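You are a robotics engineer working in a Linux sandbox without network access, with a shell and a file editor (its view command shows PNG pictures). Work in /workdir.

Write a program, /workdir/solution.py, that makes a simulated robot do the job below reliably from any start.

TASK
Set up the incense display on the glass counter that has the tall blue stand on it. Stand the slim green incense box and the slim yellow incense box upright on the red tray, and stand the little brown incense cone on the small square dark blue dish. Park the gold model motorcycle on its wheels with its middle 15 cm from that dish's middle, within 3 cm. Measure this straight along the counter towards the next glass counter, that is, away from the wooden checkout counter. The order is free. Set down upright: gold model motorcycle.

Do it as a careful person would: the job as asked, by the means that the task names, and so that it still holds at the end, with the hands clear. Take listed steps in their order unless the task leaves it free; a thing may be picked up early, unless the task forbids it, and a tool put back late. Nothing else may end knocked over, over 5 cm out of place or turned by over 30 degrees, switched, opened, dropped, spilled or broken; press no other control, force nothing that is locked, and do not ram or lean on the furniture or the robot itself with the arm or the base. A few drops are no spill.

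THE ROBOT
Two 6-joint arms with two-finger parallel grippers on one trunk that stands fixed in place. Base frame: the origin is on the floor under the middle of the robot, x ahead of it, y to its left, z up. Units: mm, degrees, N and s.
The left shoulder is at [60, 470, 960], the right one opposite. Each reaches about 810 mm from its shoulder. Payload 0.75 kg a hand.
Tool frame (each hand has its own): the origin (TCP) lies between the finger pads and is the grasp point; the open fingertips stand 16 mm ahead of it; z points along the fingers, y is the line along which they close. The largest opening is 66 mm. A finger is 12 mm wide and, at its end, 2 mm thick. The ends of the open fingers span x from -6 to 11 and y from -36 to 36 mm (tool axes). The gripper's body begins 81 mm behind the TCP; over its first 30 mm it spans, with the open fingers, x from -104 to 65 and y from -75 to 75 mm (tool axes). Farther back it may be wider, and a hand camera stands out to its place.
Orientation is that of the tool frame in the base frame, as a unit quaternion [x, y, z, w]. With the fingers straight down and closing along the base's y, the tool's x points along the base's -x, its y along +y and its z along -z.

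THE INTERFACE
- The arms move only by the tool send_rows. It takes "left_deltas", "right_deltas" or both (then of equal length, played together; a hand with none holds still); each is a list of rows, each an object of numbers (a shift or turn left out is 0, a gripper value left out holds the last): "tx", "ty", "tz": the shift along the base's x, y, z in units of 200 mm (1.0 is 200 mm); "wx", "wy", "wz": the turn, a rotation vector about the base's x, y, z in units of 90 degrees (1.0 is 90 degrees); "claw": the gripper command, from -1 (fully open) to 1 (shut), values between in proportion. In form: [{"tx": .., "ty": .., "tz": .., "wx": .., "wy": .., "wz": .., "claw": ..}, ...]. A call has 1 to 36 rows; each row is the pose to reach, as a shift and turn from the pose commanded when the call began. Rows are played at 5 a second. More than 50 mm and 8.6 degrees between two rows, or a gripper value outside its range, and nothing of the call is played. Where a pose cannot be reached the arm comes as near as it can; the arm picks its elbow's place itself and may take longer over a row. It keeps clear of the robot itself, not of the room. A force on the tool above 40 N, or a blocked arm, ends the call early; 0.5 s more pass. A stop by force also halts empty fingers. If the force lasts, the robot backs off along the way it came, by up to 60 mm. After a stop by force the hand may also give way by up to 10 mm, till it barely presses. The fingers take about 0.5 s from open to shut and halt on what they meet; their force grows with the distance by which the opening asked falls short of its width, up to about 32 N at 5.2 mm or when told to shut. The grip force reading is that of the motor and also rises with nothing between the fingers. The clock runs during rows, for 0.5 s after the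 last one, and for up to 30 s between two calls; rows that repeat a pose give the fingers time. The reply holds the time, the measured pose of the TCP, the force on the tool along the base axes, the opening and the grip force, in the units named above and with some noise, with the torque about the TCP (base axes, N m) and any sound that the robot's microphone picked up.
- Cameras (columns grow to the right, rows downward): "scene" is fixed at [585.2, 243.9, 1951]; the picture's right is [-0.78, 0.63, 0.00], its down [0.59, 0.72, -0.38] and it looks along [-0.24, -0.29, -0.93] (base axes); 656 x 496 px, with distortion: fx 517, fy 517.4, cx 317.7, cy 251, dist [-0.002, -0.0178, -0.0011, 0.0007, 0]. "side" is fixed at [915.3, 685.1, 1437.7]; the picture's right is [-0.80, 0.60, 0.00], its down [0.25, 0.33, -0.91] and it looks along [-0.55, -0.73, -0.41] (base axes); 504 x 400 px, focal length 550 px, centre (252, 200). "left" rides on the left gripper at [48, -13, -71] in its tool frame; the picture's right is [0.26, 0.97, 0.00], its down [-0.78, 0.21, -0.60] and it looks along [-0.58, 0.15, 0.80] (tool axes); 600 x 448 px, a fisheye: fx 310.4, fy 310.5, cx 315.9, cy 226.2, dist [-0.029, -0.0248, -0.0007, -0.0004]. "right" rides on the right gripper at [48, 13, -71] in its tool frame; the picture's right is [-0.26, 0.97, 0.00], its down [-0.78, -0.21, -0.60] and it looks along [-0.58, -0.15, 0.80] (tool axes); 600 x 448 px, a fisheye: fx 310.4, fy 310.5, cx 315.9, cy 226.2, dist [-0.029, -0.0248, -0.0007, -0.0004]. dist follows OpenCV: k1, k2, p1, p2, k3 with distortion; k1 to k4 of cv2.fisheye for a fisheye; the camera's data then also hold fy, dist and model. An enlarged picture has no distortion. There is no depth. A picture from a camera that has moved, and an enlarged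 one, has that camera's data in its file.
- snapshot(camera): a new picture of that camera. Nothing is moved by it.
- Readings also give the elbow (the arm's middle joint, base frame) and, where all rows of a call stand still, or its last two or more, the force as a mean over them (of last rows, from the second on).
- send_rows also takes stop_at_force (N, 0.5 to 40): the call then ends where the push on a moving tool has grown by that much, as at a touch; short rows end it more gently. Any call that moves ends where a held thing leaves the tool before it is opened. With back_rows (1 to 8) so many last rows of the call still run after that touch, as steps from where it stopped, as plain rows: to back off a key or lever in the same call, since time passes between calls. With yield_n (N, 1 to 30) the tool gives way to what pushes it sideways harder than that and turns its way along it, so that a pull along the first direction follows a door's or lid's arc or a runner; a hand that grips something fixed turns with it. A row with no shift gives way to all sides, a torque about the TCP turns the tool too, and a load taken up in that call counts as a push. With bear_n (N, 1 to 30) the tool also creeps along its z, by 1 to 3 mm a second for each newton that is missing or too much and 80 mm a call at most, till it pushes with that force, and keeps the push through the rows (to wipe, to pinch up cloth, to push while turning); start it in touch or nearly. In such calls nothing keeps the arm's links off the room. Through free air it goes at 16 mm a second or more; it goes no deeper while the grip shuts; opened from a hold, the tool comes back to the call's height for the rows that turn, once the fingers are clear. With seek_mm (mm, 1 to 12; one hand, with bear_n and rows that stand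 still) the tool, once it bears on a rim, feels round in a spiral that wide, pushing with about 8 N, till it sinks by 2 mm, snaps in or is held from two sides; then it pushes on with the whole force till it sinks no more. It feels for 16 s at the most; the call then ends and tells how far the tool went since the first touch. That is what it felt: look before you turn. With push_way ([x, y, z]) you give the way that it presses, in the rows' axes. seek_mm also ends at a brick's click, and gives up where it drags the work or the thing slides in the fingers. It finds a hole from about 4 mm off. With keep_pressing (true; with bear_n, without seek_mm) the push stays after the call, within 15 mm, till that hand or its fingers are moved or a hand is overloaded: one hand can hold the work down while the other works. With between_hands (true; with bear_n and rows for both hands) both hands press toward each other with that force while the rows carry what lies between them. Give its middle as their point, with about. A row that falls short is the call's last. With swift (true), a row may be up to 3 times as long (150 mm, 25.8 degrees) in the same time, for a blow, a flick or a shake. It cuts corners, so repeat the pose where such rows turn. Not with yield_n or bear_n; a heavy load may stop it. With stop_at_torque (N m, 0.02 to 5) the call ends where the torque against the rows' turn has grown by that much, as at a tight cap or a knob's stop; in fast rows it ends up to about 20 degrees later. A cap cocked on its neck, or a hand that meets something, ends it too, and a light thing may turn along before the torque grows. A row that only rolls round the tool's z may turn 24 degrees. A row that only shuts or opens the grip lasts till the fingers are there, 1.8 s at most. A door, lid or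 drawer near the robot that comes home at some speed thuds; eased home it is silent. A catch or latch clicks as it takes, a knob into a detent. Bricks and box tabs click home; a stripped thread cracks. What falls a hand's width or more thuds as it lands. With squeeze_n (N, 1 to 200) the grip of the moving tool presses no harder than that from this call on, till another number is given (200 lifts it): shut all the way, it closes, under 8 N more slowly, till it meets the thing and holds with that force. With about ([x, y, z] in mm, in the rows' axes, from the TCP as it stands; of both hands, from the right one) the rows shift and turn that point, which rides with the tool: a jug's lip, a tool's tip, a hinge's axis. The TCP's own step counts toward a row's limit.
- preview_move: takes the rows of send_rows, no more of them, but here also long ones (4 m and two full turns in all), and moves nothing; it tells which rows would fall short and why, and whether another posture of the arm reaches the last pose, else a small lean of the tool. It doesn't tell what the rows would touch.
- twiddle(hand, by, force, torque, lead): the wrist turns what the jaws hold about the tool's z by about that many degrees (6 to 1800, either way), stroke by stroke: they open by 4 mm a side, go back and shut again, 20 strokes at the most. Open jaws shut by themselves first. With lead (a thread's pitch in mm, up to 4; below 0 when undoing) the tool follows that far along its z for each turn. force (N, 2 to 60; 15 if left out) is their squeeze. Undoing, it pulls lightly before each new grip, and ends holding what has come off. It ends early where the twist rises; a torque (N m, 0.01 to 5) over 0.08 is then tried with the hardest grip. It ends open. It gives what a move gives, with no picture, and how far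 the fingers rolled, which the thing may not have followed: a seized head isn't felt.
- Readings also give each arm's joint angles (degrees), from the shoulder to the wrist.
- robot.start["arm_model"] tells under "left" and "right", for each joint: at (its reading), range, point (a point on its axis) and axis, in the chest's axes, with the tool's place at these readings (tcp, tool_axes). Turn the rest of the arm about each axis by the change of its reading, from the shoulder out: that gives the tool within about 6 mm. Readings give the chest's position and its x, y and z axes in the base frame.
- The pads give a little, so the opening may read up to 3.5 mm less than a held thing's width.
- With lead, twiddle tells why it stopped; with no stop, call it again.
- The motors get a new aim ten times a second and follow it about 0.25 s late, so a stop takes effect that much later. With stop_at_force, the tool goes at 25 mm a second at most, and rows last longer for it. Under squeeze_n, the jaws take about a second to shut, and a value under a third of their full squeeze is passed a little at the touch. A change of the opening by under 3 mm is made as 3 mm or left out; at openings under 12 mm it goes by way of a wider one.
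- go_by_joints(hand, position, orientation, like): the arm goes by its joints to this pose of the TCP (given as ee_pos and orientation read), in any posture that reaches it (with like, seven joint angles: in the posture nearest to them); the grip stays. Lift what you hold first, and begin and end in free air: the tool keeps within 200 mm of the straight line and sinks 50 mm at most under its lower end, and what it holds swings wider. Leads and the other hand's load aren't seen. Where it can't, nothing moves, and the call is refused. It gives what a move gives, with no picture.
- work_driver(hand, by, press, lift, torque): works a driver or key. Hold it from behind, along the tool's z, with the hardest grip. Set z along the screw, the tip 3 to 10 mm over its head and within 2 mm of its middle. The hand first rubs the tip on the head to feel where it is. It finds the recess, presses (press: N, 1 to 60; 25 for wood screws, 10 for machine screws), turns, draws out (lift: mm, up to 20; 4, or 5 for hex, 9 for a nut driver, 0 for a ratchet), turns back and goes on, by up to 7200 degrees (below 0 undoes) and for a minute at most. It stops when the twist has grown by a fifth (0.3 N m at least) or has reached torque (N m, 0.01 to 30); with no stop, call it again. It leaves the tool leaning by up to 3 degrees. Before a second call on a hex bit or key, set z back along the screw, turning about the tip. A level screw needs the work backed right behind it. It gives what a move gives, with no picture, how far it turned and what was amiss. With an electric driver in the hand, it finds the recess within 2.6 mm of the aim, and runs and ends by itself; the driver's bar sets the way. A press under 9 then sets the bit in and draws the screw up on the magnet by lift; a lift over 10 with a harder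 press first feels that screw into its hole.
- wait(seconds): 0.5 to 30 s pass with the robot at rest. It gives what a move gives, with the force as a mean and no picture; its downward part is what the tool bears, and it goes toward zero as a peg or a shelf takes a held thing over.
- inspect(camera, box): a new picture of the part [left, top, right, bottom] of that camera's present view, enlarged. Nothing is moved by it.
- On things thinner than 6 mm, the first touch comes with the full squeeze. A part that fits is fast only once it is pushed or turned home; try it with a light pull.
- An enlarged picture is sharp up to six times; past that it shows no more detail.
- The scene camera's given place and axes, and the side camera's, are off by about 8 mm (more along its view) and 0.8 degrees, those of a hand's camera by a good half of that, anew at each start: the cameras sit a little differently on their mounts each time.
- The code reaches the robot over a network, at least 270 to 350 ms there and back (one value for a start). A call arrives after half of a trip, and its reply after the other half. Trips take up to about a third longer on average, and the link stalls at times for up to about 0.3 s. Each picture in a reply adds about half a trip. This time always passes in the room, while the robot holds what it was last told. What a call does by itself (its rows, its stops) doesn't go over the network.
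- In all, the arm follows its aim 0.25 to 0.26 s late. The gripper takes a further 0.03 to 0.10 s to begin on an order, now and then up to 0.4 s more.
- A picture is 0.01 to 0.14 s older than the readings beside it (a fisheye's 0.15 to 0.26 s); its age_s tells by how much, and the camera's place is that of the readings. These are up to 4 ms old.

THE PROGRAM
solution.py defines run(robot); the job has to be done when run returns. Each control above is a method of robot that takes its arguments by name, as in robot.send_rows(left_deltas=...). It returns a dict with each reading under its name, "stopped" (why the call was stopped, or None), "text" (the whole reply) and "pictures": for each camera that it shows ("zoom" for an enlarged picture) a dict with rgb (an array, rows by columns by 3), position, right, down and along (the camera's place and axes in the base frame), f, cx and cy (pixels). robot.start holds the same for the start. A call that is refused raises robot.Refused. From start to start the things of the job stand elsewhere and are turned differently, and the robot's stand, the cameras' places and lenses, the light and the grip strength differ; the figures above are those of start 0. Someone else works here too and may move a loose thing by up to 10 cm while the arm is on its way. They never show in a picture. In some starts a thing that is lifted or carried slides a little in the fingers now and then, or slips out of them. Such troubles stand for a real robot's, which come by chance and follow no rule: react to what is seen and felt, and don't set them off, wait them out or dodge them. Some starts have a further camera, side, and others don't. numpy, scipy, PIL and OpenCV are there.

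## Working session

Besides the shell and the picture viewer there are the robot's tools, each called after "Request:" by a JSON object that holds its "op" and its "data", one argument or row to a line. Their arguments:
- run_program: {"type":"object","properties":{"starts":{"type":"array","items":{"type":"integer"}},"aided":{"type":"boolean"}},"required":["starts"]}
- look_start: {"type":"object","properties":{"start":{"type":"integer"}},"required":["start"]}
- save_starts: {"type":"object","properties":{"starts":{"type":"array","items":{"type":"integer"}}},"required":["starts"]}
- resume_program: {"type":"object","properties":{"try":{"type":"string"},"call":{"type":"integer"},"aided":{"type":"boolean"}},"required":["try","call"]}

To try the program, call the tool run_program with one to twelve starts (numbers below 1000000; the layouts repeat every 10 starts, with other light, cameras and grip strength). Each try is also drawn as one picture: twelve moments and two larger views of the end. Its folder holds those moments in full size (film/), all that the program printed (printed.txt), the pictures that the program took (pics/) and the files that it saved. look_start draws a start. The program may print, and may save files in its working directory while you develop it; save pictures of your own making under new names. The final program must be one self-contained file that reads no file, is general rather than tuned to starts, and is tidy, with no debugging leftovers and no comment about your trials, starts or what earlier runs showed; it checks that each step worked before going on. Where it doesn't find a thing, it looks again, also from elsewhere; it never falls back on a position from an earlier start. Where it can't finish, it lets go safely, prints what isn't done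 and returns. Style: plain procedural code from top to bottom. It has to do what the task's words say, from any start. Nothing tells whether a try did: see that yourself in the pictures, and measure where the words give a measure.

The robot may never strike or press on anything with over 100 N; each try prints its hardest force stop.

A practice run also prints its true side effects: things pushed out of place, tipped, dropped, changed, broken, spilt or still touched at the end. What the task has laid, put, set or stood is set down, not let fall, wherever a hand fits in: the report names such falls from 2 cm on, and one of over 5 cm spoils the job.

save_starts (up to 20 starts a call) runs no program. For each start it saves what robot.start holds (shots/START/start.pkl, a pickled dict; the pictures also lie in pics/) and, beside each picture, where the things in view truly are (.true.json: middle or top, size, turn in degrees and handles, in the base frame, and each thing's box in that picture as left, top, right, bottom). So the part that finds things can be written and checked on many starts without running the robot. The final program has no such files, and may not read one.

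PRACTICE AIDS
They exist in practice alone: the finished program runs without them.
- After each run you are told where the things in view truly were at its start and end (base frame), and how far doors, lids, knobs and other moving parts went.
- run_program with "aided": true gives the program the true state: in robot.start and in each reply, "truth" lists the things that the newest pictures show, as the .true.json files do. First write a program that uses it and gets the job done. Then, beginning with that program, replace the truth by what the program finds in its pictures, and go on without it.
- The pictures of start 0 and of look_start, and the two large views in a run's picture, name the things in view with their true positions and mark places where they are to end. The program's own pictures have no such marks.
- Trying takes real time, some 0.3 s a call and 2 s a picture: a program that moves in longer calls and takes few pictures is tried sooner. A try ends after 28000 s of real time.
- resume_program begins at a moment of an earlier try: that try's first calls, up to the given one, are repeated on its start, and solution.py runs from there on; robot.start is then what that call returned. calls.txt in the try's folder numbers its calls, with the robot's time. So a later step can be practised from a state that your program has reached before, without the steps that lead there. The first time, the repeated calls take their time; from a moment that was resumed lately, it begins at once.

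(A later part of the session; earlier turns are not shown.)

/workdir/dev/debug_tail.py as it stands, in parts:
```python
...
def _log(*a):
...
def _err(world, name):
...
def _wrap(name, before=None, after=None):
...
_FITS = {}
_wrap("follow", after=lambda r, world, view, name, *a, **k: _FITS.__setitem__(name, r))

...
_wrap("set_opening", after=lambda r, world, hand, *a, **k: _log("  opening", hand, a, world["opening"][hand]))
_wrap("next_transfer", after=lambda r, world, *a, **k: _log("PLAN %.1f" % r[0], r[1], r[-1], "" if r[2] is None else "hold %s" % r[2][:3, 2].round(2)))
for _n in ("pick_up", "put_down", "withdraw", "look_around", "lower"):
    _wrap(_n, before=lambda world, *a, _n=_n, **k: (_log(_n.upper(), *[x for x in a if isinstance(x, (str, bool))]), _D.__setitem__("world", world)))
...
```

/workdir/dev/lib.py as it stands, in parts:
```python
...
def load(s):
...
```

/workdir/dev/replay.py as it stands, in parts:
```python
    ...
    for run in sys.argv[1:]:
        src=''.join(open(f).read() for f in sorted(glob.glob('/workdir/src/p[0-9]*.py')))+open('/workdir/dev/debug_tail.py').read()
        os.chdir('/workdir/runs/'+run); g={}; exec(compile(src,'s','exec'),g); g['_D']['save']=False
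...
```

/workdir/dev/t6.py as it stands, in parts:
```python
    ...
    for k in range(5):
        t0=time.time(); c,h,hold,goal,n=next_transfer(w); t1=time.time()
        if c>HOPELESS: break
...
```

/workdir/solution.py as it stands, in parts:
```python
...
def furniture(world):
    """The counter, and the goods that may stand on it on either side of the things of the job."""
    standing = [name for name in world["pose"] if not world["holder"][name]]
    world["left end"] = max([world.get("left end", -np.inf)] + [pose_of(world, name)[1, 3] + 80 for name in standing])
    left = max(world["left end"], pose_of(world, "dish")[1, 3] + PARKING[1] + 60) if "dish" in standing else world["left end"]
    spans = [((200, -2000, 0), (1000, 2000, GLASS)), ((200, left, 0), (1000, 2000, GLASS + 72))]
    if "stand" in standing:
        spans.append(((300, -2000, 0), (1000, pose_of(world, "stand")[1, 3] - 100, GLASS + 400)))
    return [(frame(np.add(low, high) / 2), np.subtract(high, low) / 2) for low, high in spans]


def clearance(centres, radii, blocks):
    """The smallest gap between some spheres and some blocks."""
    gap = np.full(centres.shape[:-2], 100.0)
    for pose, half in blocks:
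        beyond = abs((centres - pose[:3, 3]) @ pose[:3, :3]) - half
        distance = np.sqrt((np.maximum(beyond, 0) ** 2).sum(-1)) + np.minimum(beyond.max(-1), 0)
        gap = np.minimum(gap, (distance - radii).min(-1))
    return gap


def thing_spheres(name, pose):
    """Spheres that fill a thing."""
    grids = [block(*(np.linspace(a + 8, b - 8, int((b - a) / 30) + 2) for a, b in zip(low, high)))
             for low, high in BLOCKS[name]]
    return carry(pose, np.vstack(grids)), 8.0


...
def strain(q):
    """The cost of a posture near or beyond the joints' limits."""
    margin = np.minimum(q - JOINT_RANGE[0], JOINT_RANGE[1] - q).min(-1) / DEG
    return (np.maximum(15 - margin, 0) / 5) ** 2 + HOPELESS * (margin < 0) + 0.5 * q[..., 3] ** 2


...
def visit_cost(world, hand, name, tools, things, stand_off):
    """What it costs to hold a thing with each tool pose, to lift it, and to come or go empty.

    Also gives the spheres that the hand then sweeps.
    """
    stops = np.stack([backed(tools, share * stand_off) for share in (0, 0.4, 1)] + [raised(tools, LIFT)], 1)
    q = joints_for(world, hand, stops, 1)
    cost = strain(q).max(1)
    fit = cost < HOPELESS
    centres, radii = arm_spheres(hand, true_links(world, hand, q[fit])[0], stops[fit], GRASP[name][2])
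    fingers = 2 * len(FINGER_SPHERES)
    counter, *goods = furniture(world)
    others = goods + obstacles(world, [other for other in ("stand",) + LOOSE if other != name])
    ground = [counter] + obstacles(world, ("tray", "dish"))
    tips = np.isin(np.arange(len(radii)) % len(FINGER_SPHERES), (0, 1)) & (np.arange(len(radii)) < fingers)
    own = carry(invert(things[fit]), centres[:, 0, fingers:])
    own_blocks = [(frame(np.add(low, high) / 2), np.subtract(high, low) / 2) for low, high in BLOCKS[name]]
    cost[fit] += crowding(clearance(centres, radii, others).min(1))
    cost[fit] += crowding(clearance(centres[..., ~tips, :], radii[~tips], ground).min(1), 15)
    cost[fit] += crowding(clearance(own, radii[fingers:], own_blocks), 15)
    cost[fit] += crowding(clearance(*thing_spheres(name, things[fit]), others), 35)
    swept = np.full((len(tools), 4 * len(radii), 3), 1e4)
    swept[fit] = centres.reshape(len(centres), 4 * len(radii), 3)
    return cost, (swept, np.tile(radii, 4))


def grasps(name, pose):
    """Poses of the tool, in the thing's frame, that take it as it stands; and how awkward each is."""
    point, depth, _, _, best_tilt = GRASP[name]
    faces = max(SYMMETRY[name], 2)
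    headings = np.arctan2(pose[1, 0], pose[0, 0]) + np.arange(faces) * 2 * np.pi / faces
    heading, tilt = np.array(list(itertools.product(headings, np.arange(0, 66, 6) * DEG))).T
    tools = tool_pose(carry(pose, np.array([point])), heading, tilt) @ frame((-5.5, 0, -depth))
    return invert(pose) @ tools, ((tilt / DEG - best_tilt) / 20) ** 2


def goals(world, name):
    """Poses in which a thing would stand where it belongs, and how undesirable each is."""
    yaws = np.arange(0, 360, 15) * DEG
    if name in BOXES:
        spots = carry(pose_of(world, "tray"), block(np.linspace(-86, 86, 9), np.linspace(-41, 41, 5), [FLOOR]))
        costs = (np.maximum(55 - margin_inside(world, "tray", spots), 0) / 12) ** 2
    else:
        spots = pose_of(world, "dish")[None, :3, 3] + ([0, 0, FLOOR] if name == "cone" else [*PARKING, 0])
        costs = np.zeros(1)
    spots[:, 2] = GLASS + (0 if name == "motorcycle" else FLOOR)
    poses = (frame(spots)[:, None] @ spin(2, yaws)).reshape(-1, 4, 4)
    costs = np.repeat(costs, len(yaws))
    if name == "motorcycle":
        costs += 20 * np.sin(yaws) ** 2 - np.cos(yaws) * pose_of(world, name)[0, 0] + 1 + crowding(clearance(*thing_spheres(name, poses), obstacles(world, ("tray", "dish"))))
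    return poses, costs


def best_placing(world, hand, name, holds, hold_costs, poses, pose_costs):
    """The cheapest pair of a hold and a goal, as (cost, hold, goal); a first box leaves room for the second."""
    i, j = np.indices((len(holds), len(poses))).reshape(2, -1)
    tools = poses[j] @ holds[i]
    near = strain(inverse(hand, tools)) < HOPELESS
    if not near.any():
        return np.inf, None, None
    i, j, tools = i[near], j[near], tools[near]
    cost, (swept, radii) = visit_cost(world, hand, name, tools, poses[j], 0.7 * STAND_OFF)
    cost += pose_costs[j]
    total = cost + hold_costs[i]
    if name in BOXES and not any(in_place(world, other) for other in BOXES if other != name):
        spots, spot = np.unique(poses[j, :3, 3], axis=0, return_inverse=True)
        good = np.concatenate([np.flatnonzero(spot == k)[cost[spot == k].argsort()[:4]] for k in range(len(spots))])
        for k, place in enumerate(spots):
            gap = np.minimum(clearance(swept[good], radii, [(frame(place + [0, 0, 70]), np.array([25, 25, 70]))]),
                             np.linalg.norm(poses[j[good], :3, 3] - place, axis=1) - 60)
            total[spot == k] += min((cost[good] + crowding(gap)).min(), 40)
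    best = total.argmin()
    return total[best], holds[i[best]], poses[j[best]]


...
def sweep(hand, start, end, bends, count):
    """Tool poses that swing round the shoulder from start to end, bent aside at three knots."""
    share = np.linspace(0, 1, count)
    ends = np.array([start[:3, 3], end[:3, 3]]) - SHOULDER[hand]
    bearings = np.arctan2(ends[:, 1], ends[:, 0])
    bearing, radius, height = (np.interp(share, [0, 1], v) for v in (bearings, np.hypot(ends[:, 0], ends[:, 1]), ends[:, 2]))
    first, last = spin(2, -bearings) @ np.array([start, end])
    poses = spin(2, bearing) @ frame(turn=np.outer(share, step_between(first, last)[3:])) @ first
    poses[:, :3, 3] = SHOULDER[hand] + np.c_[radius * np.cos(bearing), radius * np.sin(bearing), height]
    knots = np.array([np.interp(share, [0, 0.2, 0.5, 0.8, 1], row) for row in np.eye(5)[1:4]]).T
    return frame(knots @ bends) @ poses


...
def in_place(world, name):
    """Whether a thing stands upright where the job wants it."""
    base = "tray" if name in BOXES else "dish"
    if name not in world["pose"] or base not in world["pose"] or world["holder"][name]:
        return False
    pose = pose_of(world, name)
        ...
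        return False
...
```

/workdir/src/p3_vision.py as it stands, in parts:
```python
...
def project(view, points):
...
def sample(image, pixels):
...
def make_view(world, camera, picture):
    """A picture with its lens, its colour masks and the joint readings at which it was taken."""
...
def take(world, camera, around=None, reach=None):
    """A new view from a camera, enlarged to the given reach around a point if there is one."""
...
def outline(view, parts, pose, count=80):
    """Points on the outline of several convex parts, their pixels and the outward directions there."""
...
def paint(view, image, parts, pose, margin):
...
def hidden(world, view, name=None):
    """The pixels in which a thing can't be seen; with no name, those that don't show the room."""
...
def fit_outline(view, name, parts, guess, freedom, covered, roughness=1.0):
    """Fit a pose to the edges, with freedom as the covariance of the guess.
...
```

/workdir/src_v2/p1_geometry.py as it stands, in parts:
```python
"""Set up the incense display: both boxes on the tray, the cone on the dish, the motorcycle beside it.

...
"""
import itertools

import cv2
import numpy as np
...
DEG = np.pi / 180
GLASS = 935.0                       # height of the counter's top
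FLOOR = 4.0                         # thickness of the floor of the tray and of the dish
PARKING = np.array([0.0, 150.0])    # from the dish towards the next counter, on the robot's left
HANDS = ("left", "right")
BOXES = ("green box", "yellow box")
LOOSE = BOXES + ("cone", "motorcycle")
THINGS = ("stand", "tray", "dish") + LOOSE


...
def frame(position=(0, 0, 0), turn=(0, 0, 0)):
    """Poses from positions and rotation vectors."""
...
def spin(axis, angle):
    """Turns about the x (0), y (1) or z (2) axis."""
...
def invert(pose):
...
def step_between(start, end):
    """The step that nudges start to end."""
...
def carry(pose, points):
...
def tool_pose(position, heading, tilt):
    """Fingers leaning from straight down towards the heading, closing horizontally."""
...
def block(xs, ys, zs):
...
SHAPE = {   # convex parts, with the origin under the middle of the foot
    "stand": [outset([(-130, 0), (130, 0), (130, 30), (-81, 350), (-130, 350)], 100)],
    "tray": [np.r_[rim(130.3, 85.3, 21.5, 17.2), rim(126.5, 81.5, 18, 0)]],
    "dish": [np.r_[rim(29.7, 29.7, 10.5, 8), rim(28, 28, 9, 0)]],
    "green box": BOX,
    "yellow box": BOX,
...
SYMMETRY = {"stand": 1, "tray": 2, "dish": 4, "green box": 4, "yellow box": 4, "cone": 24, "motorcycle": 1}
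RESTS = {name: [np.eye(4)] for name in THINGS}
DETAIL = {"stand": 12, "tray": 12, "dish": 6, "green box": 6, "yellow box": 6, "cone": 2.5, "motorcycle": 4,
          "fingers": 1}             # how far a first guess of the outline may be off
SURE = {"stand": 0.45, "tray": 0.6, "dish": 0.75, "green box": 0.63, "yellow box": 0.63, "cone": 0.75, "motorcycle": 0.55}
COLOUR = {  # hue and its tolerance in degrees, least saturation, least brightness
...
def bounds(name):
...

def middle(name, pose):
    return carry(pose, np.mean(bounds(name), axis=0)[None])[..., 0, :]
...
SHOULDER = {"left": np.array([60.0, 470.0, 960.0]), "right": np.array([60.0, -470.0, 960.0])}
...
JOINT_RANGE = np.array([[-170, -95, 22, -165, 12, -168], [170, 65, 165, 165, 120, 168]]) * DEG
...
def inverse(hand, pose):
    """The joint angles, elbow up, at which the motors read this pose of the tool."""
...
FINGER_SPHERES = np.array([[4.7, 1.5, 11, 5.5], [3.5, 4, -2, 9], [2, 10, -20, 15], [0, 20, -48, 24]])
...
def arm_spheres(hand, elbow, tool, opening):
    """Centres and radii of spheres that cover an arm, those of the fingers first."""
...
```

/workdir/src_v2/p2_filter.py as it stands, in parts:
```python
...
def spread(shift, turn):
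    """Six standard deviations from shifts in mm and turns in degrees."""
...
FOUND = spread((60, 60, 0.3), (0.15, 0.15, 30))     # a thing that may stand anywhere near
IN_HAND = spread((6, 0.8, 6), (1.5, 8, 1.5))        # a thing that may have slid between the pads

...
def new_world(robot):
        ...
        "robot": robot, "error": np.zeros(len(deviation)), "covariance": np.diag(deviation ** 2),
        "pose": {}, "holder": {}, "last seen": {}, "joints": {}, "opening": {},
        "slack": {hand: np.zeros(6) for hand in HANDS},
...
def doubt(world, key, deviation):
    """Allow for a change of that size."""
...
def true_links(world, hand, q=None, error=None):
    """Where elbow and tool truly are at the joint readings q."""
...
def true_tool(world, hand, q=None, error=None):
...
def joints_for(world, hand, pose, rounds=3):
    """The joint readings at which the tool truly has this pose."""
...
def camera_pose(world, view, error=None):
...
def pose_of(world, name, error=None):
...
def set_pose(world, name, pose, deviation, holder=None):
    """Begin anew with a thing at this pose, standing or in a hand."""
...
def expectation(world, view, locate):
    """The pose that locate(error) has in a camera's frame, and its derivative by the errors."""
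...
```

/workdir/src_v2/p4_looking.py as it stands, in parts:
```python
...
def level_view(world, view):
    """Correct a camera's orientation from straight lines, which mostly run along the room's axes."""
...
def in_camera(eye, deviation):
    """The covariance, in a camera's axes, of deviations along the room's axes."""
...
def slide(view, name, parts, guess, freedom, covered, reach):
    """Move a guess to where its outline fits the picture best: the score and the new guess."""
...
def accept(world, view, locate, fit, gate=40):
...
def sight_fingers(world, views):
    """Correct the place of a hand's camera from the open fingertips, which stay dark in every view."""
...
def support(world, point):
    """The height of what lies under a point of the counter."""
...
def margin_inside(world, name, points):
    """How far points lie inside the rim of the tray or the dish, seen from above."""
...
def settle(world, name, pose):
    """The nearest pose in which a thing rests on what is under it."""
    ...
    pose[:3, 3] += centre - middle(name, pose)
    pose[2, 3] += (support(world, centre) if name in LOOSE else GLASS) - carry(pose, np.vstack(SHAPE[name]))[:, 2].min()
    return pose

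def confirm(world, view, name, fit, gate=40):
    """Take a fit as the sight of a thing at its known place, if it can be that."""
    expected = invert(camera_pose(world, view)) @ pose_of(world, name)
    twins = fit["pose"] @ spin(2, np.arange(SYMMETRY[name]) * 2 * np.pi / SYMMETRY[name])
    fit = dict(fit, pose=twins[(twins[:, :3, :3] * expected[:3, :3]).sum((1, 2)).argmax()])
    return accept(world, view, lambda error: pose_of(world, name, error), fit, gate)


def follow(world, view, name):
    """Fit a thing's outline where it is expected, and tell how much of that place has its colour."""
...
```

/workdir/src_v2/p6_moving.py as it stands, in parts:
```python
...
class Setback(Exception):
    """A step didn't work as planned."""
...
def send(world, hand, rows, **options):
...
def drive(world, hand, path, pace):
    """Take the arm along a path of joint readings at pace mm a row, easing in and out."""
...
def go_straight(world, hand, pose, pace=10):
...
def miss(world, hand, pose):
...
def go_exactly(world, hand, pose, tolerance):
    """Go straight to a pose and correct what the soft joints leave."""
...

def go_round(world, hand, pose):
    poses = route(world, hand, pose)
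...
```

```bash
cd /workdir && grep -h -E "opening (left|right) \(0, 6\)|round (left|right).* w1[0-9]\." runs/009*/log.txt runs/010*/log.txt | awk '{printf "%s ", $NF} END{print ""}'; python3 - <<'EOF'
import pickle,sys
sys.path.insert(0,'/workdir/dev')
c=pickle.load(open('/workdir/runs/010_start1/calls.pkl','rb'))
for i in range(104,116):
    print(i,c[i][0],c[i][2].get('left_grip_width'),c[i][2].get('right_grip_width'),c[i][2].get('left_grasp_force'),c[i][2].get('right_grasp_force'))
print(c[106][2]['text'])
EOF
```

```text
14.4 w13.2 0.0 14.9 w14.9 14.0 w14.0 14.4 w14.4 0.0 6.2 14.1 w14.1 14.5 w14.5 13.6 w13.6 15.2 w14.8 14.1 w14.1 14.7 w14.7 13.8 w13.8 14.1 w14.1 14.3 w14.3 13.2 w13.2 13.8 w13.8 
104 send_rows 40.0 66.0 0.0 0.1
105 send_rows 15.2 66.0 5.6 0.1
106 send_rows 15.2 66.0 6.5 0.1
107 snapshot None None None None
108 send_rows 14.8 66.0 6.1 0.1
109 snapshot None None None None
110 snapshot None None None None
111 send_rows 14.8 66.0 5.9 0.1
112 snapshot None None None None
113 snapshot None None None None
114 send_rows 14.8 66.0 5.8 0.1
115 send_rows 28.0 66.0 0.1 0.0
time_s: 213.9
left_ee_pos: [377.8, -41.4, 995.8]
left_orientation: [0.407, 0.9, -0.091, 0.129]
left_wrist_force: [-15.7, 24.2, -8.6]
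left_ft_torque: [-0.29, -0.24, 0.05]
left_grip_width: 15.2
left_grasp_force: 6.5
left_joint angles: [58.0, 41.2, 0.0, 41.3, 0.5, 79.4, 9.2]
left_elbow: [188.0, 264.2, 1145.9]
right_ee_pos: [177.2, -432.3, 1164.3]
right_orientation: [-0.154, 0.988, -0.019, 0.013]
right_wrist_force: [4.9, 5.7, 7.9]
right_ft_torque: [0.07, -0.39, -0.01]
right_grip_width: 66.0
right_grasp_force: 0.1
right_joint angles: [21.8, -40.1, 0.0, 103.2, -2.7, 116.0, 2.8]
right_elbow: [-77.3, -525.1, 1228.0]
left joints allow a turn about the tool's z of: [180.0, -160.0]
chest position: [0.0, 0.0, 960.2]
chest axes: [[1.0, 0.0, 0.0], [0.0, 1.0, 0.0], [0.0, 0.0, 1.0]]
```

```bash
cd /workdir && python3 - <<'EOF'
def sub(path, old, new, count=1):
    s = open(path).read()
    assert old in s, (path, old[:60])
    open(path, 'w').write(s.replace(old, new, count))
def between(path, a, b, new):
    s = open(path).read()
    i = s.index(a); j = s.index(b, i) if b else len(s)
    open(path, 'w').write(s[:i] + new + s[j:])

p = 'src/p1_geometry.py'
sub(p, "import itertools\n", "import itertools\nfrom collections import namedtuple\n")
sub(p, 'THINGS = ("stand", "tray", "dish") + LOOSE\n', 'WANTED = ("tray", "dish") + LOOSE\nTHINGS = ("stand",) + WANTED\n')
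sub(p, 'SURE = {"stand": 0.45, ', 'SURE = {')
sub(p, '''def middle(name, pose):''', '''def corners_of(name, pose):
    return carry(pose, block(*zip(*bounds(name))))


def lowest(name, pose):
    return carry(pose, np.vstack(SHAPE[name]))[..., 2].min(-1)


def nearest_twin(name, pose, like):
    """Of the poses in which a symmetric thing looks the same, the one turned most like another."""
    twins = pose @ spin(2, np.arange(SYMMETRY[name]) * 2 * np.pi / SYMMETRY[name])
    return twins[(twins[:, :3, :3] * like[:3, :3]).sum((1, 2)).argmax()]


def middle(name, pose):''')

p = 'src/p4_looking.py'
sub(p, '''    pose[2, 3] += (support(world, centre) if name in LOOSE else GLASS) - carry(pose, np.vstack(SHAPE[name]))[:, 2].min()
''', '''    pose[2, 3] += (support(world, centre) if name in LOOSE else GLASS) - lowest(name, pose)
''')
between(p, '    twins = fit["pose"] @ spin', '    return accept(world, view, lambda error: pose_of', '''    fit = dict(fit, pose=nearest_twin(name, fit["pose"], expected))
''')
between(p, 'def follow(', None, '''def follow(world, view, name, turn=0.0):
    """Fit a thing's outline where it is expected, and tell how much of that place has its colour."""
    guess, slope = expectation(world, view, lambda error: pose_of(world, name, error) @ spin(2, turn))
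    covered = hidden(world, view, name)
    if (sample(covered, outline(view, SHAPE[name], guess)[1][None]) < 0.5).mean() < 0.3:
        return None
    freedom = slope @ world["covariance"] @ slope.T + np.diag(spread(0.7, 0.4) ** 2)
    blur = np.sqrt(np.trace(freedom[:3, :3]) / 2)
    reach = 2.5 * blur * view["focal"][0] / np.linalg.norm(middle(name, guess))
    guess = slide(view, name, SHAPE[name], guess, freedom, covered, reach)[1]
    fit = fit_outline(view, name, SHAPE[name], guess, freedom, covered, np.clip(1.5 * blur / DETAIL[name], 0.4, 1))
    place = np.zeros_like(covered)
    paint(view, place, SHAPE[name], fit["pose"], 0)
    place *= 1 - covered
    return dict(fit, colour=(place * view["mask"][name]).sum() / (place.sum() + 1))


def track(world, view, name):
    """Look for a known thing at its place: "seen", "unclear", "missing" or "hidden"."""
    fit = follow(world, view, name)
    if fit is None or fit["visible"] < 0.3:
        return "hidden"
    if name == "motorcycle" and fit["match"] < 0.8:     # from some sides its front and back look alike
        turned = follow(world, view, name, np.pi)
        if turned and merit(turned) > max(merit(fit) + 0.08, 0.6):
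            set_pose(world, name, pose_of(world, name) @ spin(2, np.pi), SET_DOWN)
            fit = turned
    if fit["match"] > 0.55 and confirm(world, view, name, fit):
        return "seen"
    return "missing" if fit["visible"] > 0.7 and fit["colour"] < 0.4 else "unclear"


def find_stand(world, views):
    """Find the blue stand, of which a view mostly shows only a part, by the room that its colour fills."""
    spots = frame(block(np.arange(420, 760, 15), np.arange(-900, 0, 15), [GLASS]))
    corners = SHAPE["stand"][0]
    inside = np.random.default_rng(0).dirichlet(np.full(len(corners), 0.2), 300) @ corners
    score = np.zeros(len(spots))
    for view in views:
        points = carry(invert(camera_pose(world, view)) @ spots, inside)
        pixels = project(view, points)
        visible = 1 - sample(hidden(world, view, "stand"), pixels)
        score += ((1.5 * sample(view["mask"]["stand"], pixels) - 1) * visible / np.linalg.norm(points, axis=2)).mean(1)
    if score.max() > 0:
        set_pose(world, "stand", spots[score.argmax()], spread((25, 25, 0.3), (0.15, 0.15, 1)))


def search_area(world, name, points):
    """Which points of the counter a thing can be at."""
    beside_stand = points[..., 1] > (pose_of(world, "stand")[1, 3] - 100 if "stand" in world["pose"] else -np.inf)
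    if name not in world["last seen"]:
        return beside_stand
    return beside_stand & (np.linalg.norm(points[..., :2] - world["last seen"][name][:2], axis=-1) < 260)


def candidates(world, view, name):
    """Fits of a thing wherever its colour shows on the counter."""
    eye, covered = invert(camera_pose(world, view)), hidden(world, view, name)
    radius = np.ptp(bounds(name), axis=0)[0] * (0.9 if name in BOXES + ("dish",) else 0.5)
    grid = np.moveaxis(np.mgrid[240:860:radius / 8, -900:580:radius / 8], 0, -1)
    freedom = in_camera(eye, spread((30, 30, 4), (0.7, 0.7, 15)))
    guesses = []
    for rest in RESTS[name]:
        points = np.dstack([grid, np.full(grid.shape[:2], middle(name, settle(world, name, rest))[2])])
        pixels = project(view, carry(eye, points))
        colour = sample(view["mask"][name], pixels) * (1 - sample(covered, pixels))
        blob = cv2.GaussianBlur(colour, (0, 0), 3) - cv2.GaussianBlur(colour, (0, 0), 9)
        peaks = (blob == cv2.dilate(blob, np.ones((9, 9)))) & (blob > 0.06) & search_area(world, name, points)
        footprint = np.hypot(*np.ptp(carry(rest, np.vstack(SHAPE[name])), axis=0)[:2]) / 2
        yaws = np.arange(0, 2 * np.pi / (SYMMETRY[name] if rest[2, 2] > 0.9 else 1), 2 * DETAIL[name] / footprint)
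        for point in points[peaks][np.argsort(-blob[peaks])[:5]]:
            reach = 0.6 * radius * view["focal"][0] / np.linalg.norm(carry(eye, point[None]))
            poses = spin(2, yaws) @ rest
            poses[:, :3, 3] += point - middle(name, poses)
            tried = [slide(view, name, SHAPE[name], eye @ settle(world, name, pose), freedom, covered, reach)
                     for pose in poses]
            guesses += sorted(tried, key=lambda guess: -guess[0])[:4 if name == "motorcycle" else 2]
    guesses = sorted(guesses, key=lambda guess: -guess[0])[:5]
    return [fit_outline(view, name, SHAPE[name], guess, freedom, covered) for score, guess in guesses if score > 0.25]


def merit(fit):
    return fit["match"] * min(1, 0.1 + 1.2 * fit["visible"])


def search(world, view, name):
    """Find a thing anywhere in a view; what a fixed camera shows is checked in an enlarged picture."""
    fits = [(fit, view) for fit in sorted(candidates(world, view, name), key=merit, reverse=True)]
    if view["camera"] not in HANDS and name != "tray":
        places = [middle(name, camera_pose(world, view) @ fit["pose"]) for fit, _ in fits if merit(fit) > 0.3]
        fits = []
        for i, place in enumerate(places):
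            if all(np.linalg.norm(place - earlier) > 25 for earlier in places[:i]):
                close = take(world, view["camera"], place, 0.6 * np.ptp(bounds(name), axis=0).max() + 45)
                fits += [(fit, close) for fit in candidates(world, close, name)]
                if any(merit(fit) > 0.85 for fit, _ in fits):
                    break
    fit, view = max(fits, key=lambda pair: merit(pair[0]), default=(None, None))
    if fit is None or merit(fit) < SURE[name]:
        return False
    pose = settle(world, name, camera_pose(world, view) @ fit["pose"])
    if name in world["pose"]:
        if confirm(world, view, name, fit):
            return True
        pose = nearest_twin(name, pose, pose_of(world, name))
    set_pose(world, name, pose, FOUND)
    confirm(world, view, name, fit, np.inf)
    return True


def study(world, view, last=None):
    """Calibrate from a view and look for each standing thing in it, the one that matters most last."""
    level_view(world, view)
    names = [name for name in THINGS if name in world["pose"] and not world["holder"][name]]
    return {name: track(world, view, name) for name in sorted(names, key=lambda name: name == last)}


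def forget(world, name):
    world["last seen"][name] = middle(name, pose_of(world, name))
    del world["pose"][name], world["holder"][name]


def distance_moved(name, before, after):
    return np.linalg.norm(corners_of(name, after) - corners_of(name, before), axis=1).max()


def find_again(world, view, name, state):
    """Search for a thing that didn't show clearly at its place; tells whether it has left that place."""
    before = pose_of(world, name)
    world["last seen"][name] = middle(name, before)
    if search(world, view, name):
        return distance_moved(name, before, pose_of(world, name)) > 15
    if state == "missing":
        forget(world, name)
    return state == "missing"


def survey(world, view):
    """Bring what is known up to date from one view; gives the things that have left their places."""
    states = study(world, view)
    moved = set()
    for name in WANTED:
        if name not in world["pose"]:
            search(world, view, name)
        elif view["camera"] == "scene" and states.get(name) in ("unclear", "missing"):
            if find_again(world, view, name, states[name]):
                moved.add(name)
    return moved


def seat_in_hand(world, view, name):
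    """The pose of a held thing, which may have slid down between the pads or swung round them."""
    hand, pose = world["holder"][name], pose_of(world, name)
    if name == "cone":      # it tapers, so the fingers tell
        return raised(pose, (world["opening"][hand] - world["width held"]) / CONE_TAPER)
    tool, eye = true_tool(world, hand), invert(camera_pose(world, view))
    pads = tool @ frame((PAD_MIDDLE, 0, GRASP[name].depth))
    covered = hidden(world, view, name)
    freedom = in_camera(eye @ tool, IN_HAND) + np.diag(spread(0.7, 0.4) ** 2)
    reach = 6 * view["focal"][0] / np.linalg.norm((eye @ pads)[:3, 3])
    guesses = [eye @ pads @ spin(1, swing * DEG) @ invert(pads) @ raised(pose, -drop)
               for drop in range(-6, 49, 6) for swing in range(-32, 33, 8)]
    tried = [slide(view, name, SHAPE[name], guess, freedom, covered, reach) for guess in guesses]
    guesses = [eye @ pose] + [guess for _, guess in sorted(tried, key=lambda pair: -pair[0])[:3]]
    kept, *others = (fit_outline(view, name, SHAPE[name], guess, freedom, covered, 0.6) for guess in guesses)
    best = max(others, key=lambda fit: fit["match"])
    if best["match"] < kept["match"] + 0.15:
        best = kept
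    return invert(eye) @ best["pose"] if best["match"] > 0.65 else pose


''')

sub('src/p2_filter.py', 'IN_HAND = spread', 'SET_DOWN = spread((4, 4, 0.3), (0.15, 0.15, 4))     # a thing that was let go here\nIN_HAND = spread')
EOF
cat > src/p5_planning.py <<'EOF'
# ---------------------------------------------------------------- planning

Grasp = namedtuple("Grasp", "height depth opening squeeze tilt widths lift")
GRASP = {   # things are held low and carried low, so that one that slips comes to stand between the fingers
    "green box": Grasp(height=82, depth=8, opening=66, squeeze=8, tilt=30, widths=(33, 45), lift=40),
    "yellow box": Grasp(height=82, depth=8, opening=66, squeeze=8, tilt=30, widths=(33, 45), lift=40),
    "cone": Grasp(height=7, depth=15, opening=40, squeeze=6, tilt=15, widths=(5, 22), lift=24),
    "motorcycle": Grasp(height=52, depth=8, opening=62, squeeze=25, tilt=12, widths=(20, 48), lift=24),
}
BLOCKS = {name: [bounds(name)] for name in THINGS}
BLOCKS["motorcycle"] = [((-107, -19, 0), (0, 19, 68)), ((0, -19, 0), (109, 19, 78)), ((-30, -14, 0), (55, 14, 107))]
PAD_MIDDLE = 5.5        # along the tool's x
CONE_TAPER = 0.46       # loss of width for each mm of height
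STAND_OFF = 120.0       # the hand comes and goes along its fingers over this distance
HOPELESS = 200.0        # the cost from which on a move isn't made
YAWS = np.arange(0, 360, 15) * DEG


def solid_block(low, high, pose=np.eye(4)):
    """A block as the pose of its middle and its half size."""
    return pose @ frame(np.add(low, high) / 2), np.subtract(high, low) / 2


def obstacles(world, names):
    return [solid_block(low, high, pose_of(world, name))
            for name in names if name in world["pose"] and not world["holder"][name] for low, high in BLOCKS[name]]


def furniture(world):
    """The counter, and the goods that may stand on it on either side of the things of the job."""
    standing = [name for name in world["pose"] if not world["holder"][name]]
    world["left end"] = max([world["left end"]] + [pose_of(world, name)[1, 3] + 80 for name in standing])
    left = max(world["left end"], parking_spot(world)[1] + 60) if "dish" in standing else world["left end"]
    blocks = [solid_block((200, -2000, 0), (1000, 2000, GLASS)), solid_block((200, left, 0), (1000, 2000, GLASS + 72))]
    if "stand" in standing:
        blocks.append(solid_block((300, -2000, 0), (1000, pose_of(world, "stand")[1, 3] - 100, GLASS + 400)))
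    return blocks


def clearance(centres, radii, blocks):
    """The smallest gap between some spheres and some blocks."""
    gap = np.full(centres.shape[:-2], 100.0)
    for pose, half in blocks:
        beyond = abs((centres - pose[:3, 3]) @ pose[:3, :3]) - half
        distance = np.sqrt((np.maximum(beyond, 0) ** 2).sum(-1)) + np.minimum(beyond.max(-1), 0)
        gap = np.minimum(gap, (distance - radii).min(-1))
    return gap


def thing_spheres(name, pose):
    """Spheres that fill a thing."""
    grids = [block(*(np.linspace(a + 8, b - 8, int((b - a) / 30) + 2) for a, b in zip(low, high)))
             for low, high in BLOCKS[name]]
    return carry(pose, np.vstack(grids)), 8.0


def crowding(gap, wanted=25.0):
    return (np.maximum(wanted - gap, 0) / 7) ** 2 + HOPELESS * (gap < 0) + 10 * np.maximum(-gap, 0)


def strain(q):
    """The cost of a posture near or beyond the joints' limits."""
    margin = np.minimum(q - JOINT_RANGE[0], JOINT_RANGE[1] - q).min(-1) / DEG
    return (np.maximum(15 - margin, 0) / 5) ** 2 + HOPELESS * (margin < 0) + 0.5 * q[..., 3] ** 2


def backed(pose, distance):
    return pose @ frame(np.multiply.outer(distance, [0, 0, -1.0]))


def raised(pose, height):
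    return frame(np.multiply.outer(height, [0, 0, 1.0])) @ pose


def visit_cost(world, hand, name, tools, things, stand_off):
    """What it costs to hold a thing with each tool pose, to lift it, and to come or go empty.

    Also gives the spheres that the hand then sweeps.
    """
    stops = [backed(tools, share * stand_off) for share in (0, 0.4, 1)] + [raised(tools, GRASP[name].lift)]
    stops = np.stack(stops, 1)
    q = joints_for(world, hand, stops, 1)
    cost = strain(q).max(1)
    fit = cost < HOPELESS
    centres, radii = arm_spheres(hand, true_links(world, hand, q[fit])[0], stops[fit], GRASP[name].opening)
    fingers = 2 * len(FINGER_SPHERES)
    tips = np.isin(np.arange(len(radii)), (0, 1, len(FINGER_SPHERES), len(FINGER_SPHERES) + 1))
    counter, *goods = furniture(world)
    others = goods + obstacles(world, [other for other in ("stand",) + LOOSE if other != name])
    ground = [counter] + obstacles(world, ("tray", "dish"))
    own = carry(invert(things[fit]), centres[:, 0, fingers:])
    cost[fit] += crowding(clearance(centres, radii, others).min(1))
    cost[fit] += crowding(clearance(centres[..., ~tips, :], radii[~tips], ground).min(1), 15)
    cost[fit] += crowding(clearance(own, radii[fingers:], [solid_block(*ends) for ends in BLOCKS[name]]), 15)
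    cost[fit] += crowding(clearance(*thing_spheres(name, things[fit]), others), 35)
    swept = np.full((len(tools), 4 * len(radii), 3), 1e4)
    swept[fit] = centres.reshape(len(centres), 4 * len(radii), 3)
    return cost, (swept, np.tile(radii, 4))


def grasps(name, pose):
    """Poses of the tool, in the thing's frame, that take it as it stands; and how awkward each is."""
    grasp, faces = GRASP[name], max(SYMMETRY[name], 2)
    headings = np.arctan2(pose[1, 0], pose[0, 0]) + np.arange(faces) * 2 * np.pi / faces
    heading, tilt = np.array(list(itertools.product(headings, np.arange(0, 66, 6) * DEG))).T
    point = carry(pose, np.array([[0, 0, grasp.height]]))
    tools = tool_pose(point, heading, tilt) @ frame((-PAD_MIDDLE, 0, -grasp.depth))
    return invert(pose) @ tools, ((tilt / DEG - grasp.tilt) / 20) ** 2


def base_of(name):
    return "tray" if name in BOXES else "dish"


def parking_spot(world):
    return pose_of(world, "dish")[:2, 3] + PARKING


def turned_poses(spots, height, costs):
    """Upright poses at each spot with every yaw, and the cost of each."""
    spots = np.c_[spots[:, :2], np.full(len(spots), height)]
    return (frame(spots)[:, None] @ spin(2, YAWS)).reshape(-1, 4, 4), np.repeat(costs, len(YAWS))


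def goals(world, name):
    """Poses in which a thing would stand where it belongs, and how undesirable each is."""
    if base_of(name) not in world["pose"]:
        return np.zeros((0, 4, 4)), np.zeros(0)
    if name in BOXES:
        spots = carry(pose_of(world, "tray"), block(np.linspace(-86, 86, 9), np.linspace(-41, 41, 5), [0]))
        return turned_poses(spots, GLASS + FLOOR, (np.maximum(55 - margin_inside(world, "tray", spots), 0) / 12) ** 2)
    if name == "cone":
        return turned_poses(pose_of(world, "dish")[None, :2, 3], GLASS + FLOOR, [0.0])
    poses, costs = turned_poses(parking_spot(world)[None], GLASS, [0.0])
    costs += 20 * np.sin(YAWS) ** 2 + 1 - np.cos(YAWS) * pose_of(world, name)[0, 0]     # across the counter
    return poses, costs + crowding(clearance(*thing_spheres(name, poses), obstacles(world, ("tray", "dish"))))


def spare_places(world, name):
    """Poses on the bare counter, out of the way and near both hands, and how undesirable each is."""
    spots = block(np.arange(390, 620, 30), np.arange(-300, 301, 30), [GLASS])
    poses, costs = turned_poses(spots, GLASS, np.linalg.norm(spots[:, :2] - [400, 0], axis=1) / 30)
    costs += np.linalg.norm(poses[:, :2, 3] - middle(name, pose_of(world, name))[:2], axis=1) / 60
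    blocks = obstacles(world, [other for other in THINGS if other != name]) + furniture(world)[1:]
    if "dish" in world["pose"] and name != "motorcycle":
        blocks.append(solid_block(*bounds("motorcycle"), frame([*parking_spot(world), GLASS])))
    costs += crowding(clearance(*thing_spheres(name, poses), blocks), 70) / 4
    costs += crowding(clearance(*thing_spheres(name, poses), blocks), 0)
    best = costs.argsort()[:700]
    return poses[best], costs[best]


def best_placing(world, hand, name, holds, hold_costs, poses, pose_costs):
    """The cheapest pair of a hold and a goal, as (cost, hold, goal); a first box leaves room for the second."""
    i, j = np.indices((len(holds), len(poses))).reshape(2, -1)
    tools = poses[j] @ holds[i]
    near = strain(inverse(hand, tools)) < HOPELESS
    if not near.any():
        return np.inf, None, None
    i, j, tools = i[near], j[near], tools[near]
    cost, (swept, radii) = visit_cost(world, hand, name, tools, poses[j], 0.7 * STAND_OFF)
    cost += pose_costs[j]
    total = cost + hold_costs[i]
    if name in BOXES and not any(in_place(world, other) for other in BOXES if other != name):
        spots, spot = np.unique(poses[j, :3, 3], axis=0, return_inverse=True)
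        good = np.concatenate([np.flatnonzero(spot == k)[cost[spot == k].argsort()[:4]] for k in range(len(spots))])
        for k, place in enumerate(spots):
            first = solid_block((-25, -25, 0), (25, 25, 140), frame(place))
            apart = np.linalg.norm(poses[j[good], :3, 3] - place, axis=1)
            gap = np.minimum(clearance(swept[good], radii, [first]), apart - 60)
            total[spot == k] += min((cost[good] + crowding(gap)).min(), 40)
    best = total.argmin()
    return total[best], holds[i[best]], poses[j[best]]


def plan_transfer(world, name, places):
    """The cheapest way to bring a thing to one of some places, as (cost, hand, hold)."""
    pose = pose_of(world, name)
    holds, awkward = grasps(name, pose)
    plans = [(np.inf, None, None)]
    for hand in HANDS:
        cost = awkward + visit_cost(world, hand, name, pose @ holds, np.broadcast_to(pose, holds.shape), STAND_OFF)[0]
        usable = cost < min(HOPELESS, cost.min() + 30)
        if usable.any():
            total, hold, _ = best_placing(world, hand, name, holds[usable], cost[usable], *places(world, name))
            plans.append((total, hand, hold))
    return min(plans, key=lambda plan: plan[0])


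def sweep(hand, start, end, bends, count):
    """Tool poses that swing round the shoulder from start to end, bent aside at three knots."""
    share = np.linspace(0, 1, count)
    x, y, z = (np.array([start[:3, 3], end[:3, 3]]) - SHOULDER[hand]).T
    bearings = np.arctan2(y, x)
    bearing, radius, height = (np.interp(share, [0, 1], ends) for ends in (bearings, np.hypot(x, y), z))
    first, last = spin(2, -bearings) @ np.array([start, end])
    poses = spin(2, bearing) @ frame(turn=np.outer(share, step_between(first, last)[3:])) @ first
    poses[:, :3, 3] = SHOULDER[hand] + np.c_[radius * np.cos(bearing), radius * np.sin(bearing), height]
    knots = np.array([np.interp(share, [0, 0.2, 0.5, 0.8, 1], row) for row in np.eye(5)[1:4]]).T
    return frame(knots @ bends) @ poses


def route_costs(world, hand, poses):
    """How bad each of several ways is; what is already too close at its ends isn't held against it."""
    held, blocks = held_by(world, hand), furniture(world) + obstacles(world, THINGS)
    q = joints_for(world, hand, poses, 1)
    gap = clearance(*arm_spheres(hand, true_links(world, hand, q)[0], poses, world["opening"][hand]), blocks)
    cost = crowding(gap - np.minimum(gap[:, :1], gap[:, -1:]).clip(max=1) + 1, 35) + strain(q)
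    if held:
        seat = invert(true_tool(world, hand)) @ pose_of(world, held)
        gap = clearance(*thing_spheres(held, poses @ seat), blocks[1:])
        cost += crowding(gap - gap[:, :1].clip(max=1) + 1, 20)
    length = np.linalg.norm(np.diff(poses[..., :3, 3], axis=1), axis=2).sum(1)
    return cost.max(1) + cost.mean(1) + length / 100


def route(world, hand, end):
    """Tool poses that lead to end clear of everything, or None; what is held keeps its height."""
    start, random, best = true_tool(world, hand), np.random.default_rng(0), np.zeros((3, 3))
    freedom = np.array([1, 1, 0 if held_by(world, hand) else 1])
    for size in (90, 60, 40, 20, 10):
        bends = best + size * freedom * (random.normal(size=(60, 1, 3)) + 0.6 * random.normal(size=(60, 3, 3)))
        bends[0] = best
        cost = route_costs(world, hand, sweep(hand, start, end, bends, 21))
        best = bends[cost.argmin()]
    return sweep(hand, start, end, best, 101) if cost.min() < HOPELESS else None


def held_by(world, hand):
    return next((name for name, holder in world["holder"].items() if holder == hand), None)


def in_place(world, name):
    """Whether a thing stands upright where the job wants it."""
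    if name not in world["pose"] or base_of(name) not in world["pose"] or world["holder"][name]:
        return False
    pose = pose_of(world, name)
    if pose[2, 2] < 0.98:
        return False
    if name == "motorcycle":
        return np.linalg.norm(pose[:2, 3] - parking_spot(world)) < 17
    foot = SHAPE[name][0][SHAPE[name][0][:, 2] == 0]
    return margin_inside(world, base_of(name), carry(pose, foot)).min() > 2


EOF
python3 - <<'EOF'
def sub(path, old, new, count=1):
    s = open(path).read()
    assert old in s, (path, old[:60])
    open(path, 'w').write(s.replace(old, new, count))
def between(path, a, b, new):
    s = open(path).read()
    i = s.index(a); j = s.index(b, i) if b else len(s)
    open(path, 'w').write(s[:i] + new + s[j:])
sub('/workdir/src/p2_filter.py', '"last seen": {}, "joints": {}, "opening": {},', '"last seen": {}, "left end": -np.inf, "joints": {}, "opening": {},')
p='/workdir/src/p6_moving.py'
between(p,'def go_round(',None,'''def clear_way(world, hand, pose):
    poses = route(world, hand, pose)
    if poses is None:
        raise Setback("there is no clear way for the %s hand" % hand)
    return poses


def go_round(world, hand, pose):
    drive(world, hand, joints_for(world, hand, clear_way(world, hand, pose)[1:]), 24)


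def set_opening(world, hand, opening, squeeze=200):
    send(world, hand, [{"claw": 1 - opening / 33}] * 2, squeeze_n=squeeze)


def resting_pose(hand):
    side = np.sign(SHOULDER[hand][1])
    return tool_pose(SHOULDER[hand] + [115, -40 * side, 200], -20 * DEG * side, 0)


def lookout_poses(hand):
    """Poses from which the hand's camera sees the counter."""
    side = np.sign(SHOULDER[hand][1])
    return [tool_pose([230, 190 * side, 1190], 5 * DEG * side, 18 * DEG),
            tool_pose([300, 20 * side, 1190], -10 * DEG * side, 10 * DEG)]


def swing_to(world, hand, pose):
    """Move by the joints, in the free space on the robot's side of the counter."""
    drive(world, hand, np.linspace(world["joints"][hand], inverse(hand, pose), 30)[1:], 24)


''')
EOF
cat > src/p7_job.py <<'EOF'
# ---------------------------------------------------------------- the job

STAGE = 40.0        # how far a thing is carried between two looks at it
HOVER = 9.0         # the height of the last look before it is set down


def all_found(world):
    return all(name in world["pose"] for name in WANTED)


def first_look(world):
    """Find the things and calibrate the cameras."""
    views = {hand: [make_view(world, hand, world["robot"].start["pictures"][hand])] for hand in HANDS}
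    for hand in HANDS:
        level_view(world, views[hand][0])
        swing_to(world, hand, resting_pose(hand))
        views[hand].append(take(world, hand))
    fixed = [take(world, camera) for camera in ("scene", "side") if camera in world["gains"]]
    find_stand(world, fixed + views["right"])
    for view in fixed:
        survey(world, view)
    for hand in HANDS[::-1]:
        swing_to(world, hand, lookout_poses(hand)[0])
        views[hand].append(take(world, hand))
        sight_fingers(world, views[hand])
        survey(world, views[hand][-1])
        swing_to(world, hand, resting_pose(hand))
        survey(world, take(world, hand))


def look_around(world):
    """With both arms at rest, find every thing: from above, from the side, then with the hands' cameras."""
    survey(world, take(world, "scene"))
    if "side" in world["gains"] and not all_found(world):
        survey(world, take(world, "side"))
    for hand in HANDS:
        for pose in lookout_poses(hand):
            if not all_found(world):
                go_round(world, hand, pose)
                survey(world, take(world, hand))
        withdraw(world, hand)


def check_target(world, hand, name):
    """Look at a thing that the hand is about to take, and at the things around it."""
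    view, before = take(world, hand), pose_of(world, name)
    state = study(world, view, name)[name]
    if state in ("unclear", "missing"):
        find_again(world, view, name, state)
    if name not in world["pose"] or distance_moved(name, before, pose_of(world, name)) > 30:
        raise Setback("the %s isn't where it was" % name)


def check_counter(world):
    moved = survey(world, take(world, "scene"))
    if moved:
        raise Setback("moved: " + ", ".join(sorted(moved)))


def grips(world, hand, name):
    least, most = GRASP[name].widths
    return least < world["opening"][hand] < most


def pick_up(world, hand, name, hold):
    """Approach a thing in steps, looking before each, and shut the fingers on it."""
    grasp = GRASP[name]
    go_round(world, hand, backed(pose_of(world, name) @ hold, STAND_OFF))
    check_target(world, hand, name)
    check_counter(world)
    go_exactly(world, hand, backed(pose_of(world, name) @ hold, 50), 6)
    check_target(world, hand, name)
    check_counter(world)
    if grasp.opening < 66:
        set_opening(world, hand, grasp.opening)
    go_exactly(world, hand, backed(pose_of(world, name) @ hold, 10), 3)
    check_target(world, hand, name)
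    go_exactly(world, hand, pose_of(world, name) @ hold, 2.5)
    set_opening(world, hand, 0, grasp.squeeze)
    if not grips(world, hand, name):
        doubt(world, name, SET_DOWN)
        raise Setback("the fingers didn't get hold of the %s" % name)
    pose, tool = pose_of(world, name), true_tool(world, hand)
    off_centre = tool[:3, 1] @ (carry(pose, np.array([[0, 0, grasp.height]]))[0] - tool[:3, 3])
    set_pose(world, name, frame(-off_centre * tool[:3, 1]) @ pose, np.zeros(6), hand)
    world["width held"] = world["opening"][hand]


def nothing_changed(world, hand, name):
    """Look at the held thing and at the counter; tells whether both are as they were."""
    if not grips(world, hand, name):
        raise Setback("the %s has slipped out of the fingers" % name)
    view, base = take(world, hand), base_of(name)
    seat = seat_in_hand(world, view, name)
    step = step_between(pose_of(world, name), seat)
    slid = abs(step[2]) > 4.5 or np.linalg.norm(step[3:]) > 9 * DEG or np.linalg.norm(step[:2]) > 10
    if slid:
        print("The %s has slid in the fingers." % name)
        set_pose(world, name, seat, np.zeros(6), hand)
        world["width held"] = world["opening"][hand]
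    states = study(world, view)
    moved = survey(world, take(world, "scene"))
    if not moved and states.get(base) == "missing":
        moved = find_again(world, view, base, "unclear")
    return not slid and not moved


def tool_for(world, hand, name, goal):
    """The pose of the tool that brings the held thing to the goal."""
    return goal @ invert(pose_of(world, name)) @ true_tool(world, hand)


def aloft(name, pose):
    """A pose brought to the height at which the thing is carried."""
    return raised(pose, GLASS + GRASP[name].lift - lowest(name, pose))


def carry_over(world, hand, name, goal):
    """Carry the held thing above the goal in stages; gives up where something has changed."""
    poses = clear_way(world, hand, tool_for(world, hand, name, aloft(name, goal)))
    corners = corners_of(name, poses @ invert(poses[0]) @ pose_of(world, name))
    way = np.cumsum(np.linalg.norm(np.diff(corners, axis=0), axis=2).max(1))
    stages = np.ceil(way / way[-1] * np.ceil(way[-1] / STAGE))
    for stage in np.unique(stages):
        drive(world, hand, joints_for(world, hand, poses[1:][stages == stage]), 12)
        if not nothing_changed(world, hand, name):
            return False
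    return True


def put_down(world, hand, name, places):
    """Lift the held thing, carry it to the best of some places and set it down; after any change, plan anew."""
    for _ in range(8):
        go_exactly(world, hand, tool_for(world, hand, name, aloft(name, pose_of(world, name))), 5)
        if not nothing_changed(world, hand, name):
            continue
        hold = tool_for(world, hand, name, np.eye(4))
        cost, _, goal = best_placing(world, hand, name, hold[None], np.zeros(1), *places(world, name))
        if cost > HOPELESS:
            break
        if not carry_over(world, hand, name, goal):
            continue
        poses = places(world, name)[0]      # by now they are known better
        goal = poses[np.linalg.norm(poses - goal, axis=(1, 2)).argmin()]
        go_exactly(world, hand, raised(tool_for(world, hand, name, goal), HOVER), 3)
        if nothing_changed(world, hand, name):
            return lower(world, hand, name, goal)
    raise Setback("the %s can't be brought to its place like this" % name)


def lower(world, hand, name, goal):
    """Set the held thing down on the spot under it, and let go."""
    tool = tool_for(world, hand, name, goal)
    go_straight(world, hand, raised(tool, -2), 3)
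    if miss(world, hand, tool)[2] < -3:
        go_straight(world, hand, tool, 3)
    set_pose(world, name, settle(world, name, pose_of(world, name)), SET_DOWN)
    doubt(world, base_of(name), spread((1.5, 1.5, 0), (0, 0, 1)))
    set_opening(world, hand, 28 if name == "cone" else GRASP[name].opening)
    go_straight(world, hand, raised(true_tool(world, hand), 10), 5)


def free_hand(world, hand):
    """Set down what the hand still holds, on a spare place or else where it is."""
    name = held_by(world, hand)
    if name and grips(world, hand, name):
        try:
            put_down(world, hand, name, spare_places)
        except Setback as setback:
            print("Setting it down here:", setback)
    if name and world["holder"][name]:
        if grips(world, hand, name):
            lower(world, hand, name, settle(world, name, pose_of(world, name)))
        else:
            forget(world, name)


def withdraw(world, hand):
    """Bring a hand back to rest, empty and open."""
    free_hand(world, hand)
    if world["opening"][hand] < 25:
        set_opening(world, hand, 30)
    elif world["opening"][hand] < 60 and not abs(world["opening"][hand] - 28) < 3:
        set_opening(world, hand, 66)
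    tool = true_tool(world, hand)
    if tool[2, 3] < GLASS + 160:
        go_straight(world, hand, backed(tool, 0.7 * STAND_OFF))
    if world["opening"][hand] < 65:
        set_opening(world, hand, 66)
    if np.linalg.norm(miss(world, hand, resting_pose(hand))) > 40:
        if not all_found(world):
            survey(world, take(world, "scene"))
        go_round(world, hand, resting_pose(hand))


def next_transfer(world):
    """The next move as (hand, hold, thing, places): straight to a goal if possible, else to a spare place."""
    left = [name for name in LOOSE if name in world["pose"] and base_of(name) in world["pose"] and not in_place(world, name)]
    for places in (goals, spare_places):
        plans = []
        for name in left:
            cost, hand, hold = plan_transfer(world, name, places)
            if cost < HOPELESS:
                plans.append((cost + 6 * max(LOOSE.index(name) - 1, 0) + 15 * world["tries"].count(name), hand, hold, name))
        if plans:
            return (*min(plans, key=lambda plan: plan[0])[1:], places)
    return None


def run(robot):
    world = new_world(robot)
    world["tries"] = []
    first_look(world)
    for attempts_left in range(16, -1, -1):
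        try:
            for hand in HANDS:
                withdraw(world, hand)
            look_around(world)
            transfer = next_transfer(world) if attempts_left > 1 else None
            if transfer is None:
                break
            hand, hold, name, places = transfer
            world["tries"].append(name)
            pick_up(world, hand, name, hold)
            put_down(world, hand, name, places)
        except (Setback, robot.Refused) as setback:
            print("Trying again:", setback)
    undone = [name for name in LOOSE if not in_place(world, name)]
    print("Not in place: " + ", ".join(undone) if undone else "The display is set up.")
EOF
python3 - <<'EOF'
p='/workdir/dev/debug_tail.py'; s=open(p).read()
s=s.replace('''_wrap("follow", after=lambda r, world, view, name, *a, **k: _FITS.__setitem__(name, r))''','''_wrap("follow", after=lambda r, world, view, name, *a, **k: _log("      twin m%.2f" % r["match"]) if a and r and r["match"] > _FITS[name]["match"] else None if a else _FITS.__setitem__(name, r))''')
i=s.index('_wrap("next_transfer"'); j=s.index('for _n in (')
s=s[:i]+'''_wrap("next_transfer", after=lambda r, world, *a, **k: _log("PLAN", *((r[0], r[2], "hold %s" % r[1][:3, 2].round(2), r[3].__name__) if r else ())))
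_wrap("plan_transfer", after=lambda r, world, name, places: _log("    cost", name, places.__name__, "%.1f" % r[0], r[1]))
_wrap("find_stand", after=lambda r, world, views: _log("  STAND", pose_of(world, "stand")[:2, 3] if "stand" in world["pose"] else None))
_wrap("seat_in_hand", after=lambda r, world, view, name: _log("  seat", name, step_between(pose_of(world, name), r) / np.repeat([1, DEG], 3), "w%.1f" % world["opening"][view["camera"]], "low %.0f" % (lowest(name, r) - GLASS), _err(world, name)))
_print = print


def print(*a, **k):
    _print(*a, **k)
    if "file" not in k:
        _log("PRINT", *a)


'''+s[j:]
s=s.replace('("pick_up", "put_down", "withdraw", "look_around", "lower")','("pick_up", "put_down", "look_around", "lower")')
open(p,'w').write(s)
EOF
sed -i 's/next_transfer(w); t1/XX/' /dev/null; ./build.sh
```

```text
1586 solution.pysed: couldn't edit /dev/null: not a regular file
```

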